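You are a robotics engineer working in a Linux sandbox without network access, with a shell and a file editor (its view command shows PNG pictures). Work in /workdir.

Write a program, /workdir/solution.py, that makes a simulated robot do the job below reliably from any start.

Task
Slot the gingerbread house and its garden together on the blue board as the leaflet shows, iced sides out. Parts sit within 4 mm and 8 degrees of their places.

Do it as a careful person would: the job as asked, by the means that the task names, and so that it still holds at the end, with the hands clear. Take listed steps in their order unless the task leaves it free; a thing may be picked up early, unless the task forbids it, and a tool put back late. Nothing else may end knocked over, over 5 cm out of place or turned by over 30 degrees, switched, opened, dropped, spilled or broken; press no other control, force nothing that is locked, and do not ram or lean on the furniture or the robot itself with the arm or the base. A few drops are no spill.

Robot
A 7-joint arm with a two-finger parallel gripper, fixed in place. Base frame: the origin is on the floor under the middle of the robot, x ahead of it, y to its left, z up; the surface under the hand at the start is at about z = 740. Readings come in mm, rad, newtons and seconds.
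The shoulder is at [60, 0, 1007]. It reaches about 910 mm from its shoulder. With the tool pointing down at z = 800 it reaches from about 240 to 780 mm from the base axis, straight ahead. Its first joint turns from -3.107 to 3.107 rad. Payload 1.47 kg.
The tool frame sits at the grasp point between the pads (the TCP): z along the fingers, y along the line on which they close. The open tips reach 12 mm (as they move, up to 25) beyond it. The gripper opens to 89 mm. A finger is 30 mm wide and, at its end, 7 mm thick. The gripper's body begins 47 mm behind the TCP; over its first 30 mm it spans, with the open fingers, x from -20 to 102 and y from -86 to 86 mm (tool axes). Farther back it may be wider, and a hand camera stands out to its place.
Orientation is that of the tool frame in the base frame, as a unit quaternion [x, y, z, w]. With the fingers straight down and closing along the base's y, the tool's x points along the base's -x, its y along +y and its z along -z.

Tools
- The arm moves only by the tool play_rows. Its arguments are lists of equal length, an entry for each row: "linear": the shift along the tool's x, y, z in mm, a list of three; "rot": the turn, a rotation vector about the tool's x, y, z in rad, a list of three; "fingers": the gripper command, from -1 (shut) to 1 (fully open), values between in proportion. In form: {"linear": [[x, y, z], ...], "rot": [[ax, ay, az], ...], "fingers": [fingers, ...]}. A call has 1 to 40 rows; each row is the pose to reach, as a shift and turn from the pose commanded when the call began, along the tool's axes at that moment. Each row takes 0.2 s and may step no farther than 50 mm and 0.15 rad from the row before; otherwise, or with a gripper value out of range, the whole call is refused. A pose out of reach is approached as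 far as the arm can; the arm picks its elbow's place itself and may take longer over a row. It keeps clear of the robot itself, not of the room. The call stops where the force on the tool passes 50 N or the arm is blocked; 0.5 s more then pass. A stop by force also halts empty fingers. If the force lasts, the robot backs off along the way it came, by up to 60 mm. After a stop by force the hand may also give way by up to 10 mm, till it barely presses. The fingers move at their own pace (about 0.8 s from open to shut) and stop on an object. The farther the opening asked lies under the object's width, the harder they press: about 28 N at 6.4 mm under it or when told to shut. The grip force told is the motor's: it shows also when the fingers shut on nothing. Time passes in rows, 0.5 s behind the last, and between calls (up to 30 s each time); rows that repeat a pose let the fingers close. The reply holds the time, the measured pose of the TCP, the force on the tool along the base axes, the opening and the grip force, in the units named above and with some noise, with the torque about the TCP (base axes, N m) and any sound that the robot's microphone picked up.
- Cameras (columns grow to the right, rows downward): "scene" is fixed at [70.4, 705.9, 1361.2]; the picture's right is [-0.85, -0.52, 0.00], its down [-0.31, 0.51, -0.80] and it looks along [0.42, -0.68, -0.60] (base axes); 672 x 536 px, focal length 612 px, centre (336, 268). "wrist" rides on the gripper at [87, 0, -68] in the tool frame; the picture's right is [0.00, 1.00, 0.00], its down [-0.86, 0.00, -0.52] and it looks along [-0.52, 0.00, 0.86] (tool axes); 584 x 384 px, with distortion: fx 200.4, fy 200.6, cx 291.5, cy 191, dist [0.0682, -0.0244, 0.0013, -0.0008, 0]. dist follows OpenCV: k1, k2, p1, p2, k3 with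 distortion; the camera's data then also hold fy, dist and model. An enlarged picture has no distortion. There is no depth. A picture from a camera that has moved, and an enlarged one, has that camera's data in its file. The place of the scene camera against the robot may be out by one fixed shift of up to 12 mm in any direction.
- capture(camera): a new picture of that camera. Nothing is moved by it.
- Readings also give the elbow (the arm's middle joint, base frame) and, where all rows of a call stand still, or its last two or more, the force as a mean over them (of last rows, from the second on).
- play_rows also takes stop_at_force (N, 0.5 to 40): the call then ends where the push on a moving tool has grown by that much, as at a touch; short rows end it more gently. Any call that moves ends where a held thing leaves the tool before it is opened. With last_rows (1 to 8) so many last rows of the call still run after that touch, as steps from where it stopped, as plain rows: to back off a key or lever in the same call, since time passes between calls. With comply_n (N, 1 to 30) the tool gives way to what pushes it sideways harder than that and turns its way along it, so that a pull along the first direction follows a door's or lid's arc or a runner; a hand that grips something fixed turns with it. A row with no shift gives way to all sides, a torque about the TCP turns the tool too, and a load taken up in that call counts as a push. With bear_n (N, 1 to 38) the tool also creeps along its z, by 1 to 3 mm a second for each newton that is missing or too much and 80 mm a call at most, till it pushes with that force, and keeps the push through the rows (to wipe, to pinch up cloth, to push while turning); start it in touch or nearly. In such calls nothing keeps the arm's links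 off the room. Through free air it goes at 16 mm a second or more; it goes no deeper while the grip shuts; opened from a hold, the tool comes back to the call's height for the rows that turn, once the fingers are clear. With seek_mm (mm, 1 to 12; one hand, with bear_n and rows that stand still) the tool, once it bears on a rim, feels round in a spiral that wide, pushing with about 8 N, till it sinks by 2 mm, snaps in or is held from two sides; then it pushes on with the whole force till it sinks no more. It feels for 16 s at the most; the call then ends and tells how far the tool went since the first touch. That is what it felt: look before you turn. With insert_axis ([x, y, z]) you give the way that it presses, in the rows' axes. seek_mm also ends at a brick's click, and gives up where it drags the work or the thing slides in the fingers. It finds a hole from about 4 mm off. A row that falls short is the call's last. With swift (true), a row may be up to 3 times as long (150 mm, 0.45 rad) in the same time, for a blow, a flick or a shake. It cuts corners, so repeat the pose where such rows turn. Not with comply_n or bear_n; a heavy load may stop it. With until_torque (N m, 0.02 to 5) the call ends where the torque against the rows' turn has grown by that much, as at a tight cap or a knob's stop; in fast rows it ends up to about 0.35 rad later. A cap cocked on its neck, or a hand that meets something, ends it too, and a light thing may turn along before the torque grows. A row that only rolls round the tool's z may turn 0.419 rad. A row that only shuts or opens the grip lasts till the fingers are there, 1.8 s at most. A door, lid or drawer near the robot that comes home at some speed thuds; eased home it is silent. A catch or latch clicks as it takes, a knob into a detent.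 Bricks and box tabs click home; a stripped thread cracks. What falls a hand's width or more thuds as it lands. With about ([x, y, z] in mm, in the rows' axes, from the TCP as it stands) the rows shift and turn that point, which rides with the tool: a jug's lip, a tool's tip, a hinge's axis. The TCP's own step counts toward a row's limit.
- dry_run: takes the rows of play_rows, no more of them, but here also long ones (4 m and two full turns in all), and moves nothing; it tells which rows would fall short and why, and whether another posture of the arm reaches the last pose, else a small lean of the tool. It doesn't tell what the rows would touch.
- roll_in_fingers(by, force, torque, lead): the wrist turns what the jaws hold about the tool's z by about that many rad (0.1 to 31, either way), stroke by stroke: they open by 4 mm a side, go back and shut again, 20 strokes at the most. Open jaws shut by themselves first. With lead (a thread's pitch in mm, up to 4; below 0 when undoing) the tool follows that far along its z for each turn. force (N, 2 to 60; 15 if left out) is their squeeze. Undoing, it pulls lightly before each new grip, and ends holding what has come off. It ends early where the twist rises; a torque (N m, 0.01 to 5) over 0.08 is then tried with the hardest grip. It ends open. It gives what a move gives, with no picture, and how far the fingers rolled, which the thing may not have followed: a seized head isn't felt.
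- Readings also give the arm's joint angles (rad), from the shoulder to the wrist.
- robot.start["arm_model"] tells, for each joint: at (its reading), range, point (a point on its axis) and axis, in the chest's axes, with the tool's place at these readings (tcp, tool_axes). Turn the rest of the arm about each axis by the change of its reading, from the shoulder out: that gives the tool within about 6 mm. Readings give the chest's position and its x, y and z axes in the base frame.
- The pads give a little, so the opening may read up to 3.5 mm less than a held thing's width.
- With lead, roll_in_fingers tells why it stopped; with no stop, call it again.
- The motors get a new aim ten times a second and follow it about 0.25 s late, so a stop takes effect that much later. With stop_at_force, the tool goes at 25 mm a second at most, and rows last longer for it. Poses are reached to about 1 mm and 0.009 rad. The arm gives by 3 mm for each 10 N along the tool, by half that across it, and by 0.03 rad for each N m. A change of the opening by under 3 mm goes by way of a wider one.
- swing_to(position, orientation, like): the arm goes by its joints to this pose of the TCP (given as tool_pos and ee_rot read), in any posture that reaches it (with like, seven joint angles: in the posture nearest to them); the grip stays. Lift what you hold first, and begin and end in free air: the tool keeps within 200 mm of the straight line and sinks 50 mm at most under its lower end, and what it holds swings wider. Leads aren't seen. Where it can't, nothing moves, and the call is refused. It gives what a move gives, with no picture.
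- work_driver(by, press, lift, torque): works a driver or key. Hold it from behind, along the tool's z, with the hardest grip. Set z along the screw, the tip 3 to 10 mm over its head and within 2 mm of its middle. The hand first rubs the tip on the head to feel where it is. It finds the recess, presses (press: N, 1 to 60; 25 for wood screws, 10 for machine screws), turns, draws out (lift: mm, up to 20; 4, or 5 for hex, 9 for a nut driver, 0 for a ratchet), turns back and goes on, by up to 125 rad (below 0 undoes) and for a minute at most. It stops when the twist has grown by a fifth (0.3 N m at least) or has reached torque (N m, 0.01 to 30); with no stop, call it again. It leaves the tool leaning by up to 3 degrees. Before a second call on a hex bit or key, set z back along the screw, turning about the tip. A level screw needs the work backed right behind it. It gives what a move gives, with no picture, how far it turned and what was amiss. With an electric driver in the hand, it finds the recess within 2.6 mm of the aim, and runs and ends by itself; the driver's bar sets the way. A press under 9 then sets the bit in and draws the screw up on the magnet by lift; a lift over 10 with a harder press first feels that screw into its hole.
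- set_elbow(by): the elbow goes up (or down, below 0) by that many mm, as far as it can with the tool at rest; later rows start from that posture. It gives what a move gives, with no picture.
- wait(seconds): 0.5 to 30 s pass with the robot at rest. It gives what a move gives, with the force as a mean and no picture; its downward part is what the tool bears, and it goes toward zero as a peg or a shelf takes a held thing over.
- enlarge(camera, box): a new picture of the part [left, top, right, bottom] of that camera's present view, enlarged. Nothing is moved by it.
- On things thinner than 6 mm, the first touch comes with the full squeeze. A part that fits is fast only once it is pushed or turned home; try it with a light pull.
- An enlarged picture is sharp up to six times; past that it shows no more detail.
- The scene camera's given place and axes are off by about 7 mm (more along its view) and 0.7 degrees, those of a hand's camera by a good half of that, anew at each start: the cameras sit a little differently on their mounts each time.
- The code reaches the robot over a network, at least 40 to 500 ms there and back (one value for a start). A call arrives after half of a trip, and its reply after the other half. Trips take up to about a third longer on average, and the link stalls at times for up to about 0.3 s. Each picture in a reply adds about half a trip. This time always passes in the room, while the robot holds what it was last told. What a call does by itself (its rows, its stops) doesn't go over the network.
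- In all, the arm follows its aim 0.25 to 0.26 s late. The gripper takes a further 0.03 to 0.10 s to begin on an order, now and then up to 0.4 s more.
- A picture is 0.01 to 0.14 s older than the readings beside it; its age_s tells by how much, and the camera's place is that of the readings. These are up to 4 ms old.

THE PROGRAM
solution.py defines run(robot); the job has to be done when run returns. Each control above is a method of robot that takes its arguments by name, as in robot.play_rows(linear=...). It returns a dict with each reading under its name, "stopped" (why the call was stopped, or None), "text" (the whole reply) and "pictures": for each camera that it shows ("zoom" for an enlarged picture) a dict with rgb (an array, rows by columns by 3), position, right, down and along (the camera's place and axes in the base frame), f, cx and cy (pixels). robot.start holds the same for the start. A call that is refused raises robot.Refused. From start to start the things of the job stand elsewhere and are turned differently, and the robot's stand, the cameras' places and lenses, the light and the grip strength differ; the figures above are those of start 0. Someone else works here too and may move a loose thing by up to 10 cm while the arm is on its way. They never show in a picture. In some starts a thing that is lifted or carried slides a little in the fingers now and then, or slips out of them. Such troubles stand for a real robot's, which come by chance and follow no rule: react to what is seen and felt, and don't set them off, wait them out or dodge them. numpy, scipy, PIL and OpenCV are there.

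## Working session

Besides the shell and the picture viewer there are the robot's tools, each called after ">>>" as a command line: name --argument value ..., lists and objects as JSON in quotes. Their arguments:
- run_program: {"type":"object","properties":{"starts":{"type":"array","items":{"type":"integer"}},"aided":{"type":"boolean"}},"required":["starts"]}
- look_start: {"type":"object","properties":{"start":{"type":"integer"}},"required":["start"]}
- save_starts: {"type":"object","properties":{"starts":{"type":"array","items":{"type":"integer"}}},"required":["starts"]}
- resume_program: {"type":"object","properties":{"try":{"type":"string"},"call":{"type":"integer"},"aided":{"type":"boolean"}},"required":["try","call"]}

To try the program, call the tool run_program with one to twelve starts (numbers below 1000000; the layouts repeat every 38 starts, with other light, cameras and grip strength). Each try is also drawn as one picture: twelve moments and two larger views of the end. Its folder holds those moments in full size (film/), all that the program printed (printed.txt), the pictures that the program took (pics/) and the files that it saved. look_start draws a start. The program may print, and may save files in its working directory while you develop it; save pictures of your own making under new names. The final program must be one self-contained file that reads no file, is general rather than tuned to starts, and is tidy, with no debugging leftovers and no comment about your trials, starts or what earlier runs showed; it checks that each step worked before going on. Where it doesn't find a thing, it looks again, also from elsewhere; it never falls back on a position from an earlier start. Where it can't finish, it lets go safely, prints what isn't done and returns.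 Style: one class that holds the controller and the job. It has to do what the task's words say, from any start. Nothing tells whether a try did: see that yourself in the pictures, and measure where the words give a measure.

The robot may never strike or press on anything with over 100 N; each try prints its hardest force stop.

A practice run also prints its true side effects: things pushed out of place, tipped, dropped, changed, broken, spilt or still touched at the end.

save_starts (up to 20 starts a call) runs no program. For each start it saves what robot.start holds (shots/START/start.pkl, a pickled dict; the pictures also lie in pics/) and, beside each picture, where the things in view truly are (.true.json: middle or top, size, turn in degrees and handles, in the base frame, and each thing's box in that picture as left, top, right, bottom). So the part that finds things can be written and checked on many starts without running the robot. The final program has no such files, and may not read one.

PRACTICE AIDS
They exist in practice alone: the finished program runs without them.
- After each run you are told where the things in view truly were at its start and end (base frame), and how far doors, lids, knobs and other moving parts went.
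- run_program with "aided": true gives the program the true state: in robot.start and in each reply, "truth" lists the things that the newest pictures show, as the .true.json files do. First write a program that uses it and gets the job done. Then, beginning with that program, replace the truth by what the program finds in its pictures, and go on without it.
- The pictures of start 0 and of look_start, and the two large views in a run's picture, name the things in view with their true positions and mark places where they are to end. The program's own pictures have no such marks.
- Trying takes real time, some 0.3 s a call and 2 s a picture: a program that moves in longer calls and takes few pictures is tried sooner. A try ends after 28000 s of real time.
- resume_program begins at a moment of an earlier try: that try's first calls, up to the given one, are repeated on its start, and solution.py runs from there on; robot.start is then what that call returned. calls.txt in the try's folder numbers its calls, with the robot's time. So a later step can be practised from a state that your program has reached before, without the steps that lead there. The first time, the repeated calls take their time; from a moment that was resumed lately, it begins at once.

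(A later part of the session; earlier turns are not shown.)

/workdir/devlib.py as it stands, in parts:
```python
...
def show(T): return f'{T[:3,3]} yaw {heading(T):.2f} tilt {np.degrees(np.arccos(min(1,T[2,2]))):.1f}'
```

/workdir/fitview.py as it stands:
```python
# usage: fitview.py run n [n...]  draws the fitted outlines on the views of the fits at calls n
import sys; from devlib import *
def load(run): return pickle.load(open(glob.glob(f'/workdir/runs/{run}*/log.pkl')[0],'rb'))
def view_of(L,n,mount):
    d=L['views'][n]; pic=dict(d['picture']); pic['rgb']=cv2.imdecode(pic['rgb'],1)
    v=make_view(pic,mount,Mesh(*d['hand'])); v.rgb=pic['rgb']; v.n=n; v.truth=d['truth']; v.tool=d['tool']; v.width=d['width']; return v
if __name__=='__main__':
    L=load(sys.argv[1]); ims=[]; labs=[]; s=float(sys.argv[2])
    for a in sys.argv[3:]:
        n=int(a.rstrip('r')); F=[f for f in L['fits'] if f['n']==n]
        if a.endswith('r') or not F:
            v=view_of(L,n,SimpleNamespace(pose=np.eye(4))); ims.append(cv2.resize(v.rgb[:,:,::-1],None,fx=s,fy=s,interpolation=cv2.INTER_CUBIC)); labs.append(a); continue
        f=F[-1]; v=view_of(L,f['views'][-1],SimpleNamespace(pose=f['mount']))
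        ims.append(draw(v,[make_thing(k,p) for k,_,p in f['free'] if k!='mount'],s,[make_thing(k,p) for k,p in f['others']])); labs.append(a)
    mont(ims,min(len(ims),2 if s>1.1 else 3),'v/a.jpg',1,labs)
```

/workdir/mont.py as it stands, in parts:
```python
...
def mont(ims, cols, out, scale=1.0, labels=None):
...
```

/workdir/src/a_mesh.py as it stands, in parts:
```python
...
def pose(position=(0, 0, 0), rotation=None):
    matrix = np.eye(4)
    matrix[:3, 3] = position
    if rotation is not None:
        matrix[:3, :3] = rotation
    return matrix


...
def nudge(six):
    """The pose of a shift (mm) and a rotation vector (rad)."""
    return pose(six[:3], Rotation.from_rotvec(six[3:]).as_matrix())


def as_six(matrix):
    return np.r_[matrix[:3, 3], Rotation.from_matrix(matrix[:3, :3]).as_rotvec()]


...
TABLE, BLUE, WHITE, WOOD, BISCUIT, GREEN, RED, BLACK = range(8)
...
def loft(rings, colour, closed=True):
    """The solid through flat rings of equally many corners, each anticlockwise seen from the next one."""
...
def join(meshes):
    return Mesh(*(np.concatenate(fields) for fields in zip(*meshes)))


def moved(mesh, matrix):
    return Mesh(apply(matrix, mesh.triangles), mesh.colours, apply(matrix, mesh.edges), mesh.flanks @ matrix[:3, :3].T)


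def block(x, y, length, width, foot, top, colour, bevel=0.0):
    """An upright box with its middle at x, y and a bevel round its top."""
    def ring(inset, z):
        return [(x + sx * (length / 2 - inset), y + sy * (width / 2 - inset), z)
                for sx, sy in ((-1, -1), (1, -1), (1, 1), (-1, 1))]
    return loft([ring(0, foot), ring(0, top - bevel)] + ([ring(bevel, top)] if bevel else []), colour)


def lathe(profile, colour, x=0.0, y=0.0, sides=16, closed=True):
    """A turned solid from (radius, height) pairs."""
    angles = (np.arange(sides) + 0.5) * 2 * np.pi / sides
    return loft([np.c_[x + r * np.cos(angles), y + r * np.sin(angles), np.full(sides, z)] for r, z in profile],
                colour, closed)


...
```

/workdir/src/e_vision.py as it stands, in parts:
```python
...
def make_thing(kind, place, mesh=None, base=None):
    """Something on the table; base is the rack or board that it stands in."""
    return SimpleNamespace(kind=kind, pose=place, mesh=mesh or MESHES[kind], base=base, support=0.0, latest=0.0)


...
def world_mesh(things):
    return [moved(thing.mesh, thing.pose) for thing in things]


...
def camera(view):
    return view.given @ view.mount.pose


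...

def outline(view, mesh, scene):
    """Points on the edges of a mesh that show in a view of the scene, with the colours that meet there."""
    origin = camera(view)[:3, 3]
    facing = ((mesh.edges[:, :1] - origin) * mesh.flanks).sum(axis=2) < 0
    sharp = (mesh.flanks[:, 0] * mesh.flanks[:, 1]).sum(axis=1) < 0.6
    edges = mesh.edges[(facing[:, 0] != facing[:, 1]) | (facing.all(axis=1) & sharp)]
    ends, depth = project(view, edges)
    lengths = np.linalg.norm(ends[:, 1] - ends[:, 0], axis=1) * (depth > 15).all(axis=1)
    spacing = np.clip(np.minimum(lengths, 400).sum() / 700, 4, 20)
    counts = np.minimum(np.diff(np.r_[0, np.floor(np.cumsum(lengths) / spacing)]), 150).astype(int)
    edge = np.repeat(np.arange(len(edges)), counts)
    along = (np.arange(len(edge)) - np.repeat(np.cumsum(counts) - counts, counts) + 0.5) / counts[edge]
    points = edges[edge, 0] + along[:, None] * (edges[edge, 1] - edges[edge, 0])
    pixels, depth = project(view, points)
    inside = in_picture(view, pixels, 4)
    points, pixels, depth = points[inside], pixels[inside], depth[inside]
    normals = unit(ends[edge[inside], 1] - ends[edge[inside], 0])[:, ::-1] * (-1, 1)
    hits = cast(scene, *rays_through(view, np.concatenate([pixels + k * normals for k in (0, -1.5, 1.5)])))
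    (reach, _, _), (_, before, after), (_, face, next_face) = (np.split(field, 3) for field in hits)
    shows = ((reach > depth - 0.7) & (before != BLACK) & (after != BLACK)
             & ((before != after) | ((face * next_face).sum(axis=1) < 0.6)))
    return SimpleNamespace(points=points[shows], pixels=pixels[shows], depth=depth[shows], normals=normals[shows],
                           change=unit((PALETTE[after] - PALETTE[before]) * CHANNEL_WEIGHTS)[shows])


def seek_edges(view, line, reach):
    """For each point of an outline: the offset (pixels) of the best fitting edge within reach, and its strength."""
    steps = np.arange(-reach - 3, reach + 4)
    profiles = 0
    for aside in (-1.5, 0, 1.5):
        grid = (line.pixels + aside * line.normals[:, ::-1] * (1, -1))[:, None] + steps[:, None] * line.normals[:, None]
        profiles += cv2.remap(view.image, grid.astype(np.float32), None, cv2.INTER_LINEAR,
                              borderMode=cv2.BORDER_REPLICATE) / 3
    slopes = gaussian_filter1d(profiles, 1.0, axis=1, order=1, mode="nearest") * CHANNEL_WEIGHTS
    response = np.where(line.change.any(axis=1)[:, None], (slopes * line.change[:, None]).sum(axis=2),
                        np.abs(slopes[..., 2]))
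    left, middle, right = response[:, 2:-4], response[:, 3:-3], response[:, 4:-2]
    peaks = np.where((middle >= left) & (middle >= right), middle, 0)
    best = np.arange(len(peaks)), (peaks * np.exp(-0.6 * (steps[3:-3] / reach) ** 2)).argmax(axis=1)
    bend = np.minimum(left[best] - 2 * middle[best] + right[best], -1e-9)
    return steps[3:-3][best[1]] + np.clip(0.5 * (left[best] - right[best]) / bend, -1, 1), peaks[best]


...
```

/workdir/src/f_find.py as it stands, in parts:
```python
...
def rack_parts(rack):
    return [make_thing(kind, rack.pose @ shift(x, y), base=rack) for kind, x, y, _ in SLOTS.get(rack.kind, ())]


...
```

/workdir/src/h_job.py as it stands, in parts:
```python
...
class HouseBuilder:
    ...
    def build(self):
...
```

```bash
cd /workdir; awk '/do_step 6/{p=1} p' runs/019_start0/printed.txt | grep -vE "w 8[89]|pic aim|inspect|plan_step|slot_in|let_go" | cut -c1-170; python fitview.py 019 1.5 316 321 329 309
```

```text
[174   321s] do_step 6
[177   326s]       fit roof moved [-1.04  0.67 -1.97] [0.03 0.55 0.16] sup 0.88/0.88 at [ 517.65 -363.59  740.93]
[177   326s]    plan (np.float64(1.5), 'lean', np.float64(11.0), np.float64(23.0))
[177   326s]  pick roof
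[179   331s]       follow {} True err [ 0.45 -0.02  0.59] F [1.2, 0.0, -1.1] T [0.01, 0.01, -0.02] w 33.0 0.1
[182   334s]       fit roof moved [-0.4  -0.27 -0.17] [ 0.02 -1.33 -0.06] sup 0.88/0.91 at [ 518.1  -363.75  740.77]
[183   338s]       follow {'stop_at_force': 5} True err [ 0.24  0.66 -0.92] F [0.8, 0.2, 0.2] T [0.02, 0.0, 0.0] w 33.0 0.2
[184   340s]       follow {} True err [ 0.14  0.26 -0.42] F [0.5, -0.1, 0.6] T [0.01, 0.0, -0.03] w 20.5 7.8
[188   348s]   line_up 
[190   349s]        fit board moved [ 2.78 -0.26 -0.01] [ 0.03  0.01 -0.05] sup 0.81/0.81 at [583.52  95.26 753.46]
[190   349s]        fit roof moved [-0.75 -0.25  0.35] [-0.34  0.5  -0.22] sup 0.85/0.85 at [606.9  182.59 855.27]
[190   349s]        fit gable moved [ 0.08  0.26 -0.  ] [-0.06  0.02 -0.28] sup 0.27/0.27 at [566.7  128.97 751.39]
[190   349s]        fit gable moved [-0.07  0.19  0.  ] [-0.02 -0.01  0.2 ] sup 0.27/0.27 at [646.41 128.21 751.52]
[192   354s]       follow {'stop_at_force': 5} True err [0.36 0.11 0.6 ] F [0.1, -0.1, 0.6] T [0.01, 0.0, -0.03] w 20.5 7.6
[193   355s]        follow {} True err [0.36 0.11 0.6 ] F [0.4, -0.9, 0.6] T [0.01, 0.0, 0.0] w 32.4 0.1
[194   357s]  check 6 roof
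[198   362s]       fit board moved [-2.2   0.03 -0.04] [0.03 0.03 0.08] sup 0.88/0.88 at [583.55  97.46 753.42]
[198   362s]       fit roof moved [ 3.59 -0.57 -0.07] [ 0.24  0.58 -0.13] sup 0.99/0.99 at [606.62 167.06 828.66]
[198   362s]       fit gable moved [ 0.19 -0.09  0.  ] [-0.02  0.27  0.07] sup 0.91/0.91 at [566.6  128.78 751.39]
[198   362s]       fit gable moved [ 0.05 -0.14 -0.  ] [-0.01 -0.13  0.23] sup 1.00/1.00 at [646.56 128.26 751.52]
[198   362s]    misfit [3.56 0.65]
[198   362s] do_step 7
[201   368s]       fit roof moved [-0.79  1.14 -2.69] [-0.68 -0.4  -0.27] sup 0.91/0.91 at [318.76 260.37 740.34]
[201   368s]    plan (np.float64(1.2), 'lean', np.float64(12.0), np.float64(23.0))
[201   368s]  pick roof
[203   373s]       follow {} True err [-0.3   0.53 -0.57] F [-0.5, -0.2, 0.4] T [0.03, -0.04, 0.0] w 32.9 0.1
[206   376s]       fit roof moved [-0.15  0.29  0.68] [ 0.8  -1.21 -0.06] sup 0.90/0.90 at [318.46 260.51 741.02]
[207   380s]       follow {'stop_at_force': 5} True err [-0.79  1.03 -0.21] F [0.8, 0.3, -0.5] T [0.01, 0.02, 0.0] w 32.9 0.0
[208   382s]       follow {} True err [-0.79  1.03 -0.01] F [0.2, -0.3, 0.0] T [0.0, 0.0, -0.01] w 20.2 7.6
[211   389s]   line_up 
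[213   390s]        fit board moved [ 0.35  0.31 -0.02] [ 0.01  0.02 -0.1 ] sup 0.95/0.95 at [583.87  97.11 753.4 ]
[213   390s]        fit roof moved [-1.03 -0.24 -0.71] [-0.19  1.16 -0.12] sup 0.89/0.89 at [606.89  74.91 853.48]
[213   390s]        fit gable moved [-0.03  0.1  -0.  ] [-0.16 -0.05  0.08] sup 0.40/0.40 at [566.7  128.82 751.39]
[213   390s]        fit gable moved [-0.13 -0.04 -0.  ] [ 0.08 -0.19 -0.01] sup 0.40/0.40 at [646.6  128.13 751.52]
[215   396s]       follow {'stop_at_force': 5} True err [-0.32 -0.57 -0.15] F [-0.2, -0.4, -0.6] T [0.0, 0.01, 0.01] w 20.2 7.9
[216   397s]        follow {} True err [-0.42 -0.57 -0.15] F [0.2, 0.4, 0.6] T [0.02, 0.04, 0.02] w 32.5 0.1
[217   399s]  check 7 roof
[221   407s]       fit board moved [-0.59 -0.1   0.03] [ 0.02 -0.01  0.09] sup 0.88/0.88 at [583.77  97.7  753.43]
[221   407s]       fit roof moved [-0.52 -0.38 -1.37] [ 0.12  0.15 -0.14] sup 0.99/0.99 at [605.3   90.71 828.34]
[221   407s]       fit gable moved [-0.01 -0.02  0.  ] [ 0.04 -0.01  0.04] sup 0.07/0.07 at [566.68 128.83 751.39]
[221   407s]       fit gable moved [ 0.17 -0.07  0.  ] [0.12 0.3  0.03] sup 0.00/0.00 at [646.67 128.3  751.53]
[221   407s]    misfit [2.91 0.36]
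[221   407s] do_step 8
[224   411s]       fit garden rack moved [-0.46  0.29  0.31] [-0.09 -0.02 -0.04] sup 0.92/0.92 at [ 518.65 -175.65  751.76]
[224   411s]       fit short tree moved [-0.23 -0.35 -1.23] [-0.24  0.01  0.45] sup 0.93/0.93 at [ 540.09 -133.03  750.18]
[224   411s]    plan (np.float64(0.0), 'lean', np.float64(0.0), np.float64(0.0))
[224   411s]  pick short tree
[226   419s]       follow {} True err [-0.75 -0.23  0.06] F [-0.5, -0.3, -0.2] T [0.02, 0.05, 0.01] w 20.1 0.0
[229   422s]       fit short tree moved [ 0.17 -0.62  0.55] [ 0.2  -0.16 -1.09] sup 0.82/0.75 at [ 539.51 -133.28  750.73]
[230   426s]       follow {'stop_at_force': 5} True err [-0.16  0.09  0.02] F [-0.2, -0.3, -0.4] T [0.02, 0.0, 0.01] w 20.1 0.1
[231   428s]       follow {} True err [-0.06  0.09  0.02] F [-0.8, 0.2, -0.2] T [0.02, -0.01, -0.01] w 6.7 24.9
[234   437s]   line_up 
[236   438s]        fit board moved [-1.56 -0.66  0.03] [0.03 0.02 0.06] sup 0.83/0.83 at [583.11  99.27 753.46]
[236   438s]        fit short tree moved [0.14 0.36 0.14] [ 0.28  0.38 -0.04] sup 1.00/1.00 at [619.61  12.27 779.54]
[238   443s]       follow {'stop_at_force': 10} True err [ 0.27 -0.8   0.74] F [0.3, -1.0, 1.0] T [-0.1, -0.01, -0.02] w 6.7 25.0
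[239   444s]        follow {} True err [ 0.17 -0.5  -0.06] F [-0.4, 0.5, 0.0] T [-0.02, -0.05, 0.04] w 21.1 0.0
[240   446s]  check 8 short tree
[244   455s]       fit board moved [ 2.17  1.41 -0.3 ] [-0.03  0.01 -0.37] sup 0.79/0.79 at [584.52  97.1  753.16]
[244   455s]       fit short tree moved [-0.22 -0.13 -1.4 ] [ 1.45  0.04 -0.01] sup 0.96/0.96 at [618.    11.46 751.64]
[244   455s]    misfit [1.74 1.46]
[244   455s] do_step 9
[247   463s]       fit garden rack moved [ 0.15 -0.68 -0.16] [-0.06  0.01  0.4 ] sup 0.91/0.91 at [ 517.99 -175.88  751.6 ]
[247   463s]       fit tall tree moved [ 0.28 -1.09 -1.63] [ 0.26 -0.2  -1.42] sup 0.81/0.81 at [ 549.14 -212.59  750.06]
[247   463s]    plan (np.float64(0.0), 'lean', np.float64(0.0), np.float64(0.0))
[247   463s]  pick tall tree
[249   471s]       follow {} True err [ 0.31 -0.16  0.26] F [1.1, -0.6, 0.6] T [0.0, 0.02, 0.01] w 20.9 0.0
[252   474s]       fit tall tree moved [-0.21 -0.19 -0.12] [-0.4   0.23  0.91] sup 0.70/0.66 at [ 548.93 -212.4   749.94]
[253   478s]       follow {'stop_at_force': 5} True err [ 0.09 -1.08 -0.19] F [0.3, -0.1, -0.2] T [0.0, 0.0, 0.0] w 20.9 0.0
[254   480s]       follow {} True err [ 0.89 -0.48  0.01] F [-0.8, -0.5, 0.2] T [0.0, 0.01, -0.01] w 7.2 24.1
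[257   488s]   line_up 
[259   489s]        fit board moved [-0.6  -1.15  0.02] [0.03 0.01 0.32] sup 0.94/0.94 at [583.38  97.71 753.18]
[259   489s]        fit tall tree moved [-0.55 -0.01 -0.47] [0.03 0.93 0.08] sup 0.95/0.95 at [619.56  10.82 826.68]
[259   489s]        fit short tree moved [ 0.48  0.2  -0.  ] [-0.32  0.26  0.06] sup 1.00/1.00 at [617.8   11.94 751.64]
[261   496s]       follow {'stop_at_force': 8} True err [ 0.25 -0.43  0.18] F [-0.6, 0.5, 0.9] T [0.0, 0.0, 0.0] w 6.7 24.1
[262   497s]        follow {} True err [ 0.25 -0.43  0.18] F [-0.2, 0.4, 0.3] T [0.0, 0.0, 0.02] w 20.4 0.1
[263   500s]  check 9 tall tree
[267   505s]       fit board moved [-0.6   0.13 -0.08] [ 0.04 -0.02 -0.01] sup 0.88/0.88 at [583.51  98.3  753.1 ]
[267   505s]       fit tall tree moved [-0.29 -0.81 -0.07] [ 0.13 -0.13  0.03] sup 0.98/0.98 at [618.97  11.84 752.36]
[267   505s]       fit short tree moved [ 0.31 -0.18  0.01] [ 0.11  0.23 -0.04] sup 1.00/1.00 at [617.99  12.26 751.65]
[267   505s]    misfit [1.1  0.38]
[267   505s] do_step 10
[273   515s]       fit lollipop moved [-0.58 -0.05 -2.  ] [11.45  3.21 -1.6 ] sup 0.84/0.87 at [394.02 -16.89 752.73]
[273   515s]    plan (np.float64(3.6), 'lean', np.float64(40.0), np.float64(40.0))
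[273   515s]  pick lollipop
[275   521s]       follow {} True err [-0.09 -0.07  0.17] F [-0.2, -0.3, 0.0] T [-0.02, 0.01, -0.02] w 33.0 0.1
[278   523s]       fit lollipop moved [0.04 0.13 0.16] [-0.18 -0.   -0.51] sup 0.75/0.67 at [393.9  -16.81 752.88]
[279   528s]       follow {'stop_at_force': 5} True err [-0.27 -0.41  0.6 ] F [-0.3, -0.2, -0.2] T [-0.03, 0.01, 0.01] w 33.0 0.1
[280   529s]       follow {} True err [-0.17 -0.51  0.7 ] F [-0.4, -0.6, -0.1] T [-0.01, 0.01, 0.02] w 22.8 10.2
[283   538s]   line_up 
[285   539s]        fit board moved [ 3.04  1.74 -0.31] [-0.02 -0.01  0.01] sup 0.85/0.85 at [585.25  95.26 752.79]
[285   539s]        fit lollipop moved [ 3.41 -0.03 -0.24] [-0.35  6.49  0.08] sup 0.93/0.93 at [516.71 160.89 839.47]
[287   543s]       play_rows STOPPED: stopped in row 4: the force on the tool changed by as much as was asked; the commanded pose now lies on the row's line, as far along
[287   543s]       follow {'stop_at_force': 4} False err [-0.27 -0.35 16.1 ] F [-0.5, 0.8, 0.9] T [0.02, 0.02, -0.02] w 22.8 10.0
[288   544s]   line_up 
[290   546s]        fit board moved [ 0.66  0.42 -0.35] [-0.05 -0.04 -0.03] sup 0.81/0.81 at [585.67  94.6  752.45]
[290   546s]        fit lollipop moved [ 2.37 -0.37  1.16] [ 0.23 -4.65 -0.91] sup 0.86/0.86 at [518.36 158.72 840.49]
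[292   550s]       follow {'stop_at_force': 4} True err [0.24 0.23 1.16] F [-1.8, -1.1, 1.3] T [-0.09, 0.06, -0.07] w 22.8 10.3
[293   552s]        follow {} True err [0.24 0.43 1.16] F [0.2, -0.4, 0.3] T [-0.02, -0.03, 0.0] w 32.8 0.1
[294   554s]  check 10 lollipop
[298   560s]       fit board moved [-2.64 -1.17  0.3 ] [-0.06  0.01 -0.3 ] sup 0.78/0.78 at [584.5   97.24 752.74]
[298   560s]       fit lollipop moved [-4.75 -0.23  2.67] [ 2.76 -1.06 -1.18] sup 0.84/0.84 at [515.03 165.3  811.78]
[298   560s]    misfit [3.21 3.14]
[298   560s] do_step 11
[304   570s]       fit lollipop moved [-0.07 -0.34 -0.26] [-1.12  0.01  0.56] sup 0.71/0.70 at [378.87  72.43 752.63]
[304   570s]    plan (np.float64(3.5), 'lean', np.float64(40.0), np.float64(40.0))
[304   570s]  pick lollipop
[306   579s]       follow {} True err [ 0.53 -0.26  0.3 ] F [1.0, -0.2, 0.3] T [0.02, 0.0, -0.01] w 33.0 0.0
[309   582s]       fit lollipop moved [-0.02  0.04  0.09] [-0.09 -0.12 -4.07] sup 0.70/0.68 at [378.92  72.37 752.69]
[310   586s]       follow {'stop_at_force': 5} True err [ 0.16 -0.72 -0.81] F [-0.2, 0.3, -1.0] T [0.02, -0.03, 0.01] w 32.6 0.1
[311   588s]       follow {} True err [ 0.26 -0.72 -0.71] F [0.4, 0.0, -0.2] T [0.0, 0.02, -0.03] w 22.6 8.5
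[314   598s]   line_up 
[316   599s]        fit board moved [0.29 0.36 0.64] [-0.04  0.02  0.1 ] sup 0.76/0.76 at [584.86  96.96 753.38]
[316   599s]        fit lollipop moved [ 4.28  0.76 -0.38] [-0.23  1.08  2.32] sup 0.88/0.88 at [516.93  95.8  838.9 ]
[318   603s]       play_rows STOPPED: stopped in row 5: the force on the tool changed by as much as was asked; the commanded pose now lies on the row's line, as far along
[318   603s]       follow {'stop_at_force': 4} False err [-0.26 -0.05 16.4 ] F [-0.2, 0.2, -0.9] T [0.0, -0.01, 0.02] w 22.6 8.3
[319   604s]   line_up 
[321   605s]        fit board moved [-0.13 -0.33  0.25] [-0.04  0.06 -0.04] sup 0.77/0.77 at [584.53  97.08 753.64]
[321   605s]        fit lollipop moved [-0.54  0.72  0.04] [0.91 3.48 1.42] sup 0.82/0.82 at [515.64  90.73 838.98]
[323   610s]       follow {'stop_at_force': 4} True err [-0.25 -0.08  0.54] F [0.3, 0.1, 0.5] T [0.06, 0.03, 0.04] w 22.6 8.7
[324   611s]        follow {} True err [-0.25 -0.08  0.44] F [-0.3, 0.3, 1.0] T [-0.05, 0.0, -0.04] w 32.7 0.0
[325   614s]  check 11 lollipop
[329   622s]       fit board moved [ 0.2  -0.25 -0.44] [-0.    0.01 -0.04] sup 0.79/0.79 at [584.27  96.89 753.19]
[329   622s]       fit lollipop moved [-3.14  0.3   3.63] [-0.24 -4.88  0.26] sup 0.82/0.82 at [513.73  88.   812.93]
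[329   622s]   !! check Trouble("the lollipop doesn't sit in its place")
[329   622s]  !! do_step Trouble("the lollipop doesn't sit in its place")
Stopped: the lollipop doesn't sit in its place
[329   622s] cpu 25.725488421999998
```

View /workdir/v/a.jpg

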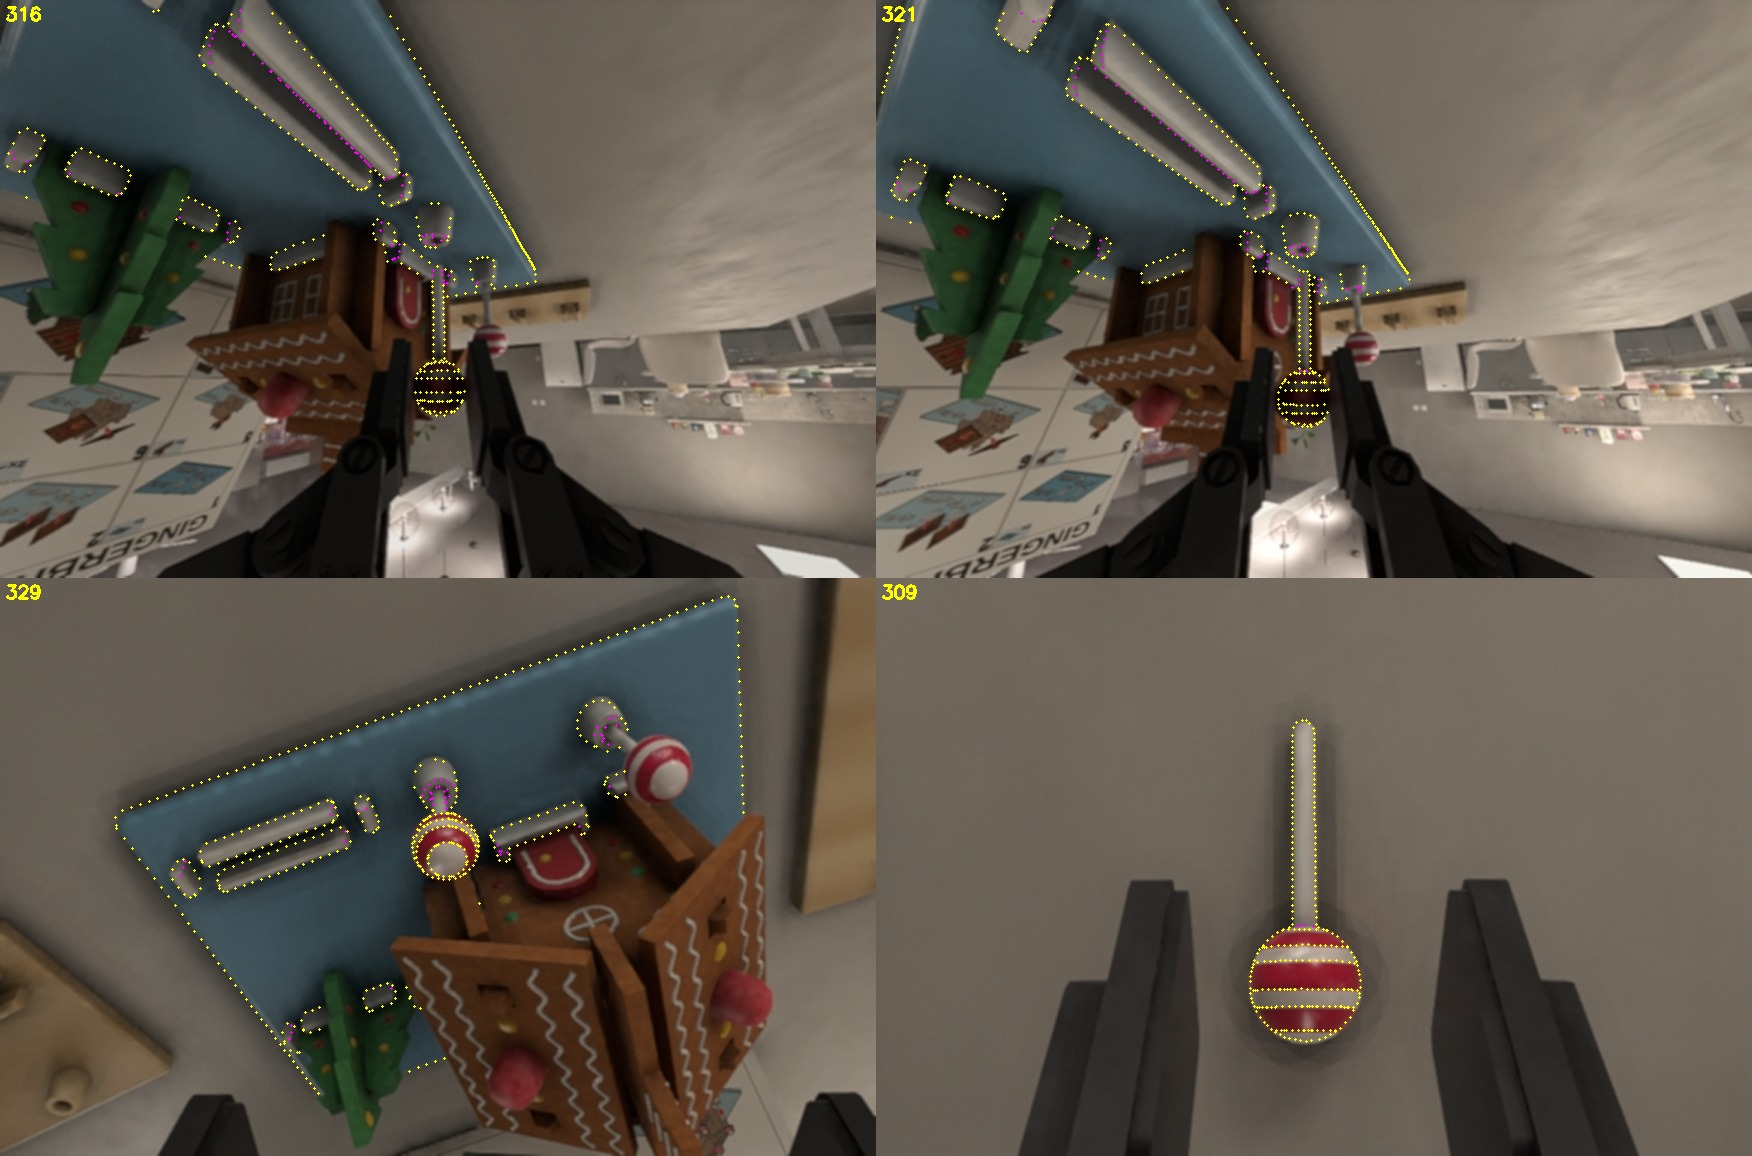

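```bash
cd /workdir; python - <<'EOF'
from fitview import *
L=load('019')
ims=[]
for n,box in ((316,(240,0,400,200)),(285,(200,60,360,260)),(190,(0,0,320,384)),(236,(130,0,450,384))):
    v=view_of(L,n,SimpleNamespace(pose=np.eye(4)))
    im=v.rgb[box[1]:box[3],box[0]:box[2],::-1]; s=440/im.shape[1]
    im=(255*(im/255.)**0.7).astype(np.uint8)
    ims.append(cv2.resize(im,None,fx=s,fy=s,interpolation=cv2.INTER_CUBIC))
mont(ims,4,'v/a.jpg')
EOF
cat devfit.py | head -80
```

```text
"""shape + pose + hand-eye fitting (development only)"""
import pickle, sys, time
from shapes_dev import *
from scipy.ndimage import gaussian_filter1d
np.set_printoptions(precision=3, suppress=True, linewidth=160)
PAL=np.array([[0,0,0],[-.28,.14,0],[0,0,.2],[.17,-.33,-.1],[.6,-.6,-.5],[-.6,-.5,-.5],[1.2,.1,-.6],[0,0,-1.2]])
def feat(rgb):
    l=np.log(rgb.astype(np.float32)+10); return np.dstack([l[...,0]-l[...,1],l[...,2]-l[...,1],l.mean(2)])
def loadv(run,tags=None):
    out={}
    for d in pickle.load(open(f'runs/{run}/log.pkl','rb')):
        if 'zoom' in d['pictures'] and (tags is None or d['tag'] in tags):
            pc=d['pictures']['zoom']
            R=Rotation.from_matrix(np.array([pc['right'],pc['down'],pc['along']]).T).as_matrix()
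            out[d['tag']]=SimpleNamespace(tag=d['tag'],pc=pc,rgb=pc['rgb'],F=feat(pc['rgb']),cam=pose(pc['position'],R),f=pc['f'],c=np.array([pc['cx'],pc['cy']]),tool=pose(d['p'],d['R']))
    return out
def project(v,cam,P,fs=0):
    q=apply(inverse(cam),P); return v.c+v.f*(1+fs)*q[...,:2]/q[...,2:],q[...,2]
def samples(v,cam,mesh,world,spacing=7):
    o=cam[:3,3]; E=mesh.edges
    s=((E[:,:1]-o)*mesh.flanks).sum(2)<0
    crease=(mesh.flanks[:,0]*mesh.flanks[:,1]).sum(1)<0.6
    cand=np.nonzero((s[:,0]!=s[:,1])|(s.all(1)&crease))[0]
    uv,z=project(v,cam,E[cand]); ok=(z>20).all(1); cand,uv=cand[ok],uv[ok]
    L=np.linalg.norm(uv[:,1]-uv[:,0],axis=1); n=np.where(L>4,np.clip(L//spacing,1,200),0).astype(int)
    k=np.repeat(np.arange(len(cand)),n); t=(np.arange(n.sum())-np.repeat(np.cumsum(n)-n,n)+.5)/n[k]
    P=E[cand[k],0]*(1-t[:,None])+E[cand[k],1]*t[:,None]
    d=unit(uv[k,1]-uv[k,0]); nrm=np.c_[-d[:,1],d[:,0]]
    px,z=project(v,cam,P); H,W=v.F.shape[:2]
    ok=(px>3).all(1)&(px<[W-4,H-4]).all(1)
    e,t,px,z,nrm=cand[k][ok],t[ok],px[ok],z[ok],nrm[ok]
    def ray(p): return np.c_[(p-v.c)/v.f,np.ones(len(p))]@cam[:3,:3].T
    d0,_,_=cast(world,o,ray(px))
    da,ca,na=cast(world,o,ray(px-1.5*nrm)); db,cb,nb=cast(world,o,ray(px+1.5*nrm))
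    vis=(d0>z-0.7)&(ca!=BLACK)&(cb!=BLACK)&((ca!=cb)|((na*nb).sum(1)<0.6))
    return e[vis],t[vis],px[vis],nrm[vis],ca[vis],cb[vis],z[vis]
def search(v,px,nrm,ca,cb,reach,sigma=1.0):
    o=np.arange(-reach-3,reach+4)
    tan=np.c_[nrm[:,1],-nrm[:,0]]
    prof=0
    for a in (-1.5,0,1.5):
        g=(px[:,None]+o[None,:,None]*nrm[:,None]+a*tan[:,None]).astype(np.float32)
        prof=prof+cv2.remap(v.F,g[...,0],g[...,1],cv2.INTER_LINEAR,borderMode=cv2.BORDER_REPLICATE)/3
    G=gaussian_filter1d(prof,sigma,axis=1,order=1,mode='nearest')
    w=np.array([1,1,.35]); dv=unit((PAL[cb]-PAL[ca])*w)
    r=np.where((ca==cb)[:,None],np.abs(G[...,2])*.35,(G*w*dv[:,None]).sum(2))
    rr=r*np.exp(-0.5*(o/(reach*0.9))**2)
    pk=(r[:,1:-1]>=r[:,:-2])&(r[:,1:-1]>=r[:,2:])
    i=np.where(pk,rr[:,1:-1],-1)[:,2:-2].argmax(1)+3; ar=np.arange(len(px))
    a,b,c=r[ar,i-1],r[ar,i],r[ar,i+1]
    off=o[i]+np.clip(0.5*(a-c)/np.minimum(a-2*b+c,-1e-9),-1,1)
    return off,np.where(pk[ar,i-1],b,0)
def fingers(v,w=89):
    return moved(join([block(0,s*(w/2+10),36,26,-70,17,BLACK) for s in (-1,1)]),v.tool)
def fit(views,build,x0,sig,reaches=(14,10,6,4,3,3),other=None,verbose=True,samew=0.3):
    """x: dict of params; build(x)->mesh in world; cam params c0..c5, fs"""
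    x=dict(x0); keys=[k for k in x if sig.get(k,sig['*'])>0]
    def cams(x,v): return v.cam@nudge([x[f'c{i}'] for i in range(6)])
    for reach in reaches:
        mesh=build(x); S=[]
        for v in views:
            cam=cams(x,v); world=join([mesh,fingers(v)]+([other] if other else []))
            e,t,px,nrm,ca,cb,z=samples(v,cam,mesh,world)
            if len(e)==0: continue
            off,st=search(v,px,nrm,ca,cb,reach)
            w=np.clip(st/0.02,0,1)*np.where(ca==cb,samew,1)*(st>0.006)
            S.append((v,e,t,px+off[:,None]*nrm,nrm,w,ca,cb))
        def res(x,mesh):
            out=[]
            for v,e,t,q,nrm,w,*_ in S:
                P=mesh.edges[e,0]*(1-t[:,None])+mesh.edges[e,1]*t[:,None]
                out.append(((project(v,cams(x,v),P,x.get('fs',0))[0]+[x.get('du',0),x.get('dv',0)]-q)*nrm).sum(1))
            return np.concatenate(out)
        W=np.concatenate([s[5] for s in S]); r0=res(x,mesh); J=[]
        for k in keys:
            h=1e-5 if k in('c3','c4','c5','fs') else 1e-3
            y=dict(x); y[k]+=h
            J.append((res(y,mesh if (k[0]=='c' and k[1:].isdigit()) or k in('fs','du','dv') else build(y))-r0)/h)
        J=np.array(J).T; pw=np.array([1/sig.get(k,sig['*'])**2 for k in keys]); dx0=np.array([x[k]-x0[k] for k in keys]); d=np.zeros(len(keys))
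        for it in range(8):
```

View /workdir/v/a.jpg

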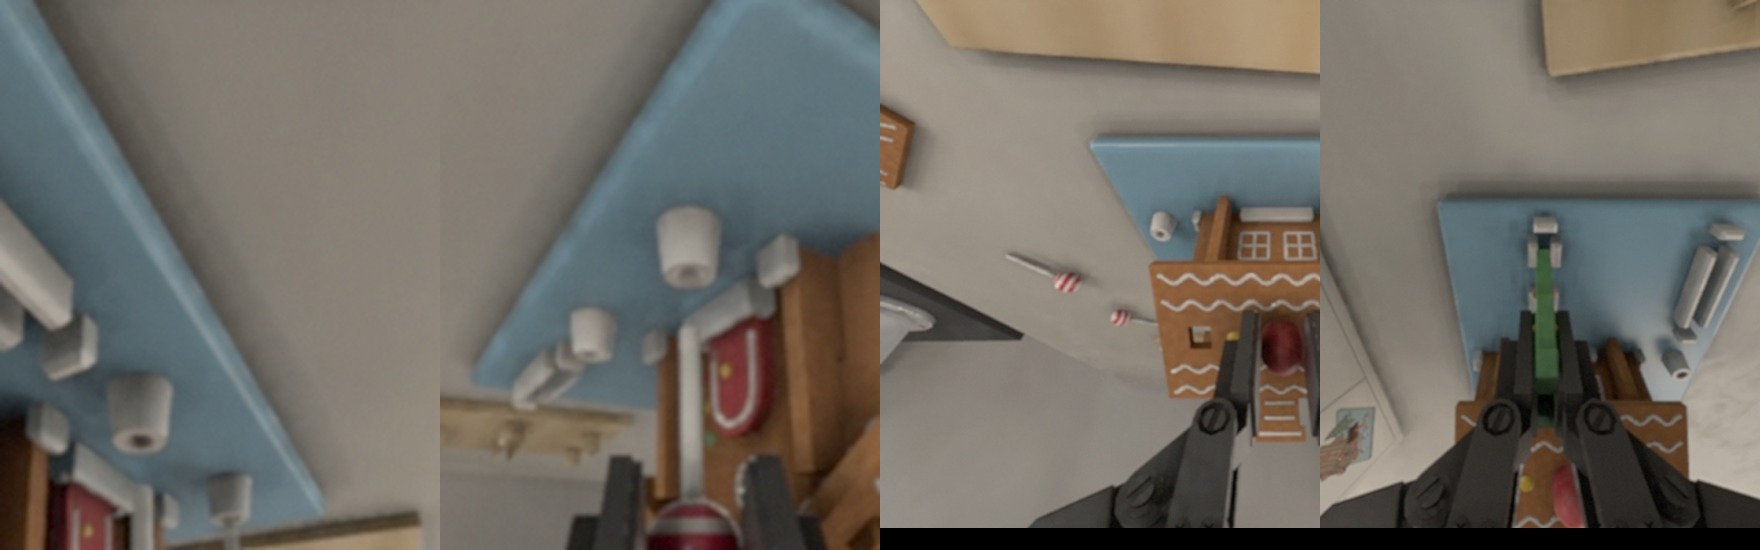

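```bash
cd /workdir; cat > bundle.py <<'EOF'
from fitview import *
import inspect
src=open('src/e_vision.py').read(); src=src[src.index('def outline'):src.index('def seek_edges')]
src=src.replace('def outline','def outline2').replace("    edges = mesh.edges[(facing[:, 0] != facing[:, 1]) | (facing.all(axis=1) & sharp)]","    idx=np.nonzero((facing[:, 0] != facing[:, 1]) | (facing.all(axis=1) & sharp))[0]; edges=mesh.edges[idx]").replace("return SimpleNamespace(points","return SimpleNamespace(e=idx[edge[inside]][shows],t=along[inside][shows],before=before[shows],after=after[shows],points")
exec(src)
def gather(run,kind,mount=None):
    """views in which a thing of this kind was fitted, with the occluders"""
    L=load(run); out={}
    for f in L['fits']:
        ks=[k for k,_,_ in f['free']]
        if kind in ks:
            for n in (f['views'] if 'mount' in ks else f['views'][-1:]):
                v=view_of(L,n,SimpleNamespace(pose=f['mount'].copy()))
                v.own=[p for k,_,p in f['free'] if k==kind][0]
                v.others=[make_thing(k,p) for k,p in f['others']]+[make_thing(k,p) for k,_,p in f['free'] if k not in(kind,'mount')]
                if 'mount' in ks: v.others+=[q for t in v.others for q in rack_parts(t)]
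                out[n]=v
    return list(out.values())
def solve(groups,build,x0,sig,rounds=(4,2,1.2,1.2),perview=None,quiet=False):
    """groups: list of lists of views sharing mount and pose"""
    x=dict(x0); keys=[k for k in x if sig.get(k,sig['*'])>0]
    poses=[g[0].own.copy() for g in groups]; mounts=[SimpleNamespace(pose=g[0].mount.pose.copy()) for g in groups]
    for g,m in zip(groups,mounts):
        for v in g: v.mount=m
    for doubt in rounds:
        mesh=build(x); dm=[]
        for k in keys:
            y=dict(x); y[k]+=1e-3; dm.append((build(y).edges-mesh.edges)/1e-3)
        dm=np.array(dm).reshape(len(keys),*mesh.edges.shape); rows=[]; N=len(keys)+12*len(groups)
        for gi,g in enumerate(groups):
            for v in g:
                wm=moved(mesh,poses[gi]); line=outline2(v,wm,join([wm,v.hand]+world_mesh(v.others)))
                if len(line.e)<5: continue
                off,st=seek_edges(v,line,int(np.clip(doubt*v.focal/np.median(line.depth),3,30)))
                G=np.c_[line.normals*v.focal,((v.centre-line.pixels)*line.normals).sum(1)]@camera(v)[:3,:3].T/line.depth[:,None]
                J=np.zeros((len(off),N)); dP=dm[:,line.e,0]*(1-line.t[:,None])+dm[:,line.e,1]*line.t[:,None]
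                J[:,:len(keys)]=(dP*(G@poses[gi][:3,:3])).sum(2).T
                for j,(fr,sg) in enumerate(((poses[gi],1),(camera(v),-1))):
                    o=len(keys)+12*gi+6*j; J[:,o:o+6]=sg*np.c_[G@fr[:3,:3],np.cross(line.points-fr[:3,3],G)@fr[:3,:3]]
                w=np.clip(st/0.02,0,1)*(st>0.006)*np.where(line.change.any(1),1,.3)
                rows.append((v,line,J,off,w,gi))
        J,off,w=(np.concatenate([r[i] for r in rows]) for i in (2,3,4)); sc=np.concatenate([np.maximum(.5,.3*r[0].focal/r[1].depth) for r in rows])
        pw=np.r_[[1/sig.get(k,sig['*'])**2 for k in keys],np.tile(1/np.r_[20,20,20,.0005,.0005,.05,5,5,5,.01,.01,.01]**2,len(groups))]
        d0=np.zeros(N); d0[:len(keys)]=[x[k]-x0[k] for k in keys]; d=np.zeros(N)
        for it in range(8):
            T=J.T*(w/(sc**2*(1+4*.5**it)+(J@d-off)**2)); H=T@J+np.diag(pw); d=np.linalg.solve(H,T@off-pw*d0)
        for k,e in zip(keys,d): x[k]+=e
        for gi in range(len(groups)):
            o=len(keys)+12*gi; poses[gi]=nudge(as_six(poses[gi]@nudge(d[o:o+6]))); mounts[gi].pose=mounts[gi].pose@nudge(d[o+6:o+12])
    r=J@d-off; sd=np.sqrt(np.diag(np.linalg.inv(H)))
    if not quiet:
        print('median |r| px %.3f'%np.median(np.abs(r[w>.5])),' '.join(f'{k}={x[k]:.2f}({s:.2f})' for k,s in zip(keys,sd)))
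        for p,m in zip(poses,mounts): print(show(p),'mount',as_six(m.pose)[:3],np.degrees(as_six(m.pose)[3:]))
    return x,poses,rows,d
def rbox(x,y,l,w,foot,top,colour,tb,bb=0.01,cb=0.01):
    def ring(i,z):
        a,b=l/2-i,w/2-i; c=cb
        return [(x+p,y+q,z) for p,q in ((-a,-b+c),(-a+c,-b),(a-c,-b),(a,-b+c),(a,b-c),(a-c,b),(-a+c,b),(-a,b-c))]
    return loft([ring(bb,foot),ring(0,foot+bb),ring(0,top-tb),ring(tb,top)],colour)
def board(x):
    parts=[rbox(0,0,x['L'],x['W'],-x['T'],0,BLUE,x['tb'],x['bb'],x['cb'])]
    rails=[(-30,-33.3,42,5)]
    for s in (-1,1):
        rails+=[(-30+s*18.4,-27.8,5,6),(76,-66+s*6.5,56,5),(76+s*39.3,-66,5,12),(86+s*33.3,35,5,12)]
        for t in (-1,1): rails+=[(-30+s*40+t*6.5,22,5,54),(-30+s*40,22+t*61.3,12,5),(86+s*16.5,35+t*6.5,15,5)]
        parts.append(lathe([(x['r0'],0),(x['r1'],x['sh']),(x['r2'],x['sh']),(3,14),(3,0)],WHITE,-30+s*36,-68,closed=False))
    return join(parts+[block(a,b,l+x['dl'],w+x['dl'],0,x['rh'],WHITE,x['rb']) for a,b,l,w in rails])
if __name__=='__main__':
    V=gather('019','board'); print(len(V))
    x0=dict(L=260,W=190,T=12,tb=2.5,bb=1,cb=1,r0=9,r1=7,r2=4.1,sh=16,dl=0,rh=12,rb=2)
    x,poses,rows,d=solve([V],board,x0,{'*':1})
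    for v,line,J,off,w,gi in rows:
        r=off-J@d; Jv=J[:,-6:]; pw=1/np.r_[2,2,2,.005,.005,.005]**2; e=np.zeros(6)
        for it in range(5):
            T=Jv.T*(w/(.5+(Jv@e-r)**2)); e=np.linalg.solve(T@Jv+np.diag(pw),T@r)
        print(v.n,len(r),'f %.0f'%v.focal,'med %.2f -> %.2f'%(np.median(np.abs(r[w>.5])),np.median(np.abs((r-Jv@e)[w>.5]))),e[:3],np.degrees(e[3:]))
EOF
time python bundle.py
```

```text
36
median |r| px 0.260 L=259.92(0.04) W=190.15(0.03) T=9.95(0.71) tb=3.14(0.04) bb=3.05(0.71) cb=3.21(0.06) r0=9.22(0.02) r1=7.66(0.02) r2=2.82(0.06) sh=15.73(0.06) dl=0.81(0.02) rh=12.16(0.10) rb=1.98(0.11)
[583.61  97.72 752.95] yaw -90.16 tilt 0.1 mount [-4.07 -4.34  4.69] [-0.03  0.29  0.07]
3 283 f 190 med 0.31 -> 0.25 [-0.6   0.65  1.1 ] [0.13 0.02 0.05]
6 299 f 190 med 0.26 -> 0.25 [0.95 0.88 1.35] [ 0.12 -0.16 -0.04]
9 355 f 190 med 0.33 -> 0.26 [0.1  0.94 1.18] [ 0.07 -0.06  0.04]
12 619 f 479 med 0.27 -> 0.20 [ 0.1   0.78 -0.17] [ 0.12 -0.01 -0.02]
15 645 f 530 med 0.37 -> 0.23 [-0.05  0.53 -0.26] [ 0.05 -0.   -0.02]
18 612 f 479 med 0.27 -> 0.21 [ 0.3   0.68 -0.38] [ 0.1  -0.07 -0.05]
21 653 f 470 med 0.31 -> 0.21 [-0.26  0.27  0.18] [ 0.04 -0.01 -0.02]
36 530 f 190 med 0.26 -> 0.21 [-0.36 -0.35 -0.14] [-0.06  0.06  0.02]
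44 555 f 397 med 0.21 -> 0.19 [ 0.95  0.15 -0.3 ] [ 0.02 -0.12 -0.06]
59 536 f 190 med 0.24 -> 0.21 [-0.04 -0.31  0.11] [-0.08  0.02 -0.02]
67 533 f 397 med 0.20 -> 0.20 [-0.17  0.13  0.12] [ 0.03  0.04 -0.02]
82 367 f 190 med 0.27 -> 0.26 [ 0.56  0.14 -0.15] [ 0.06 -0.06 -0.09]
90 522 f 430 med 0.18 -> 0.16 [-0.6   0.15  0.21] [0.03 0.1  0.02]
105 405 f 190 med 0.26 -> 0.22 [-0.31  0.03 -0.08] [-0.    0.1  -0.02]
113 400 f 497 med 0.29 -> 0.20 [-0.03  0.19 -0.2 ] [ 0.02  0.05 -0.01]
128 397 f 275 med 0.52 -> 0.21 [0.06 0.17 0.22] [-0.02  0.04 -0.01]
136 504 f 488 med 0.22 -> 0.18 [-0.28 -0.23 -0.03] [-0.04  0.07 -0.03]
151 497 f 190 med 0.24 -> 0.19 [-0.66  0.1   0.24] [0.03 0.1  0.08]
156 522 f 190 med 0.25 -> 0.20 [-0.31 -0.18  0.28] [0.   0.05 0.08]
161 523 f 190 med 0.24 -> 0.22 [-0.65  0.07 -0.06] [-0.01  0.07  0.06]
166 529 f 190 med 0.24 -> 0.20 [-0.27 -0.11  0.21] [-0.01  0.03  0.05]
174 506 f 334 med 0.24 -> 0.27 [-1.01 -0.31  0.17] [-0.01  0.15  0.03]
190 159 f 190 med 0.18 -> 0.16 [ 0.68 -0.27  0.17] [-0.03 -0.16 -0.09]
198 472 f 364 med 0.32 -> 0.21 [ 0.47 -0.03  0.13] [ 0.04 -0.09 -0.03]
213 135 f 190 med 0.29 -> 0.19 [ 0.05 -0.13  0.03] [ 0.02 -0.07 -0.08]
221 368 f 396 med 0.20 -> 0.19 [-0.96  0.05  0.24] [ 0.03  0.16 -0.  ]
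236 337 f 190 med 0.31 -> 0.22 [ 0.2   0.55 -0.23] [ 0.21 -0.13 -0.06]
244 417 f 398 med 0.26 -> 0.17 [-0.47 -0.53 -0.14] [-0.08  0.11  0.01]
259 231 f 310 med 0.29 -> 0.16 [-0.51  0.26 -0.  ] [0.03 0.05 0.01]
267 388 f 399 med 0.20 -> 0.19 [-0.3   0.31  0.02] [ 0.07  0.03 -0.01]
285 283 f 190 med 0.28 -> 0.17 [ 0.28 -0.02  0.12] [0.03 0.02 0.09]
290 293 f 190 med 0.34 -> 0.18 [ 0.12  0.34 -0.04] [0.12 0.08 0.15]
298 400 f 428 med 0.18 -> 0.16 [-0.59 -0.28  0.13] [-0.05  0.1   0.02]
316 355 f 190 med 0.32 -> 0.23 [ 0.23 -0.65  0.33] [-0.03 -0.05 -0.22]
321 384 f 195 med 0.24 -> 0.20 [ 0.1  -0.64  0.32] [-0.04 -0.07 -0.27]
329 386 f 426 med 0.27 -> 0.18 [-0.35 -0.47  0.03] [-0.07  0.12  0.02]
real	0m5.627s
user	0m7.248s
sys	0m0.359s
```

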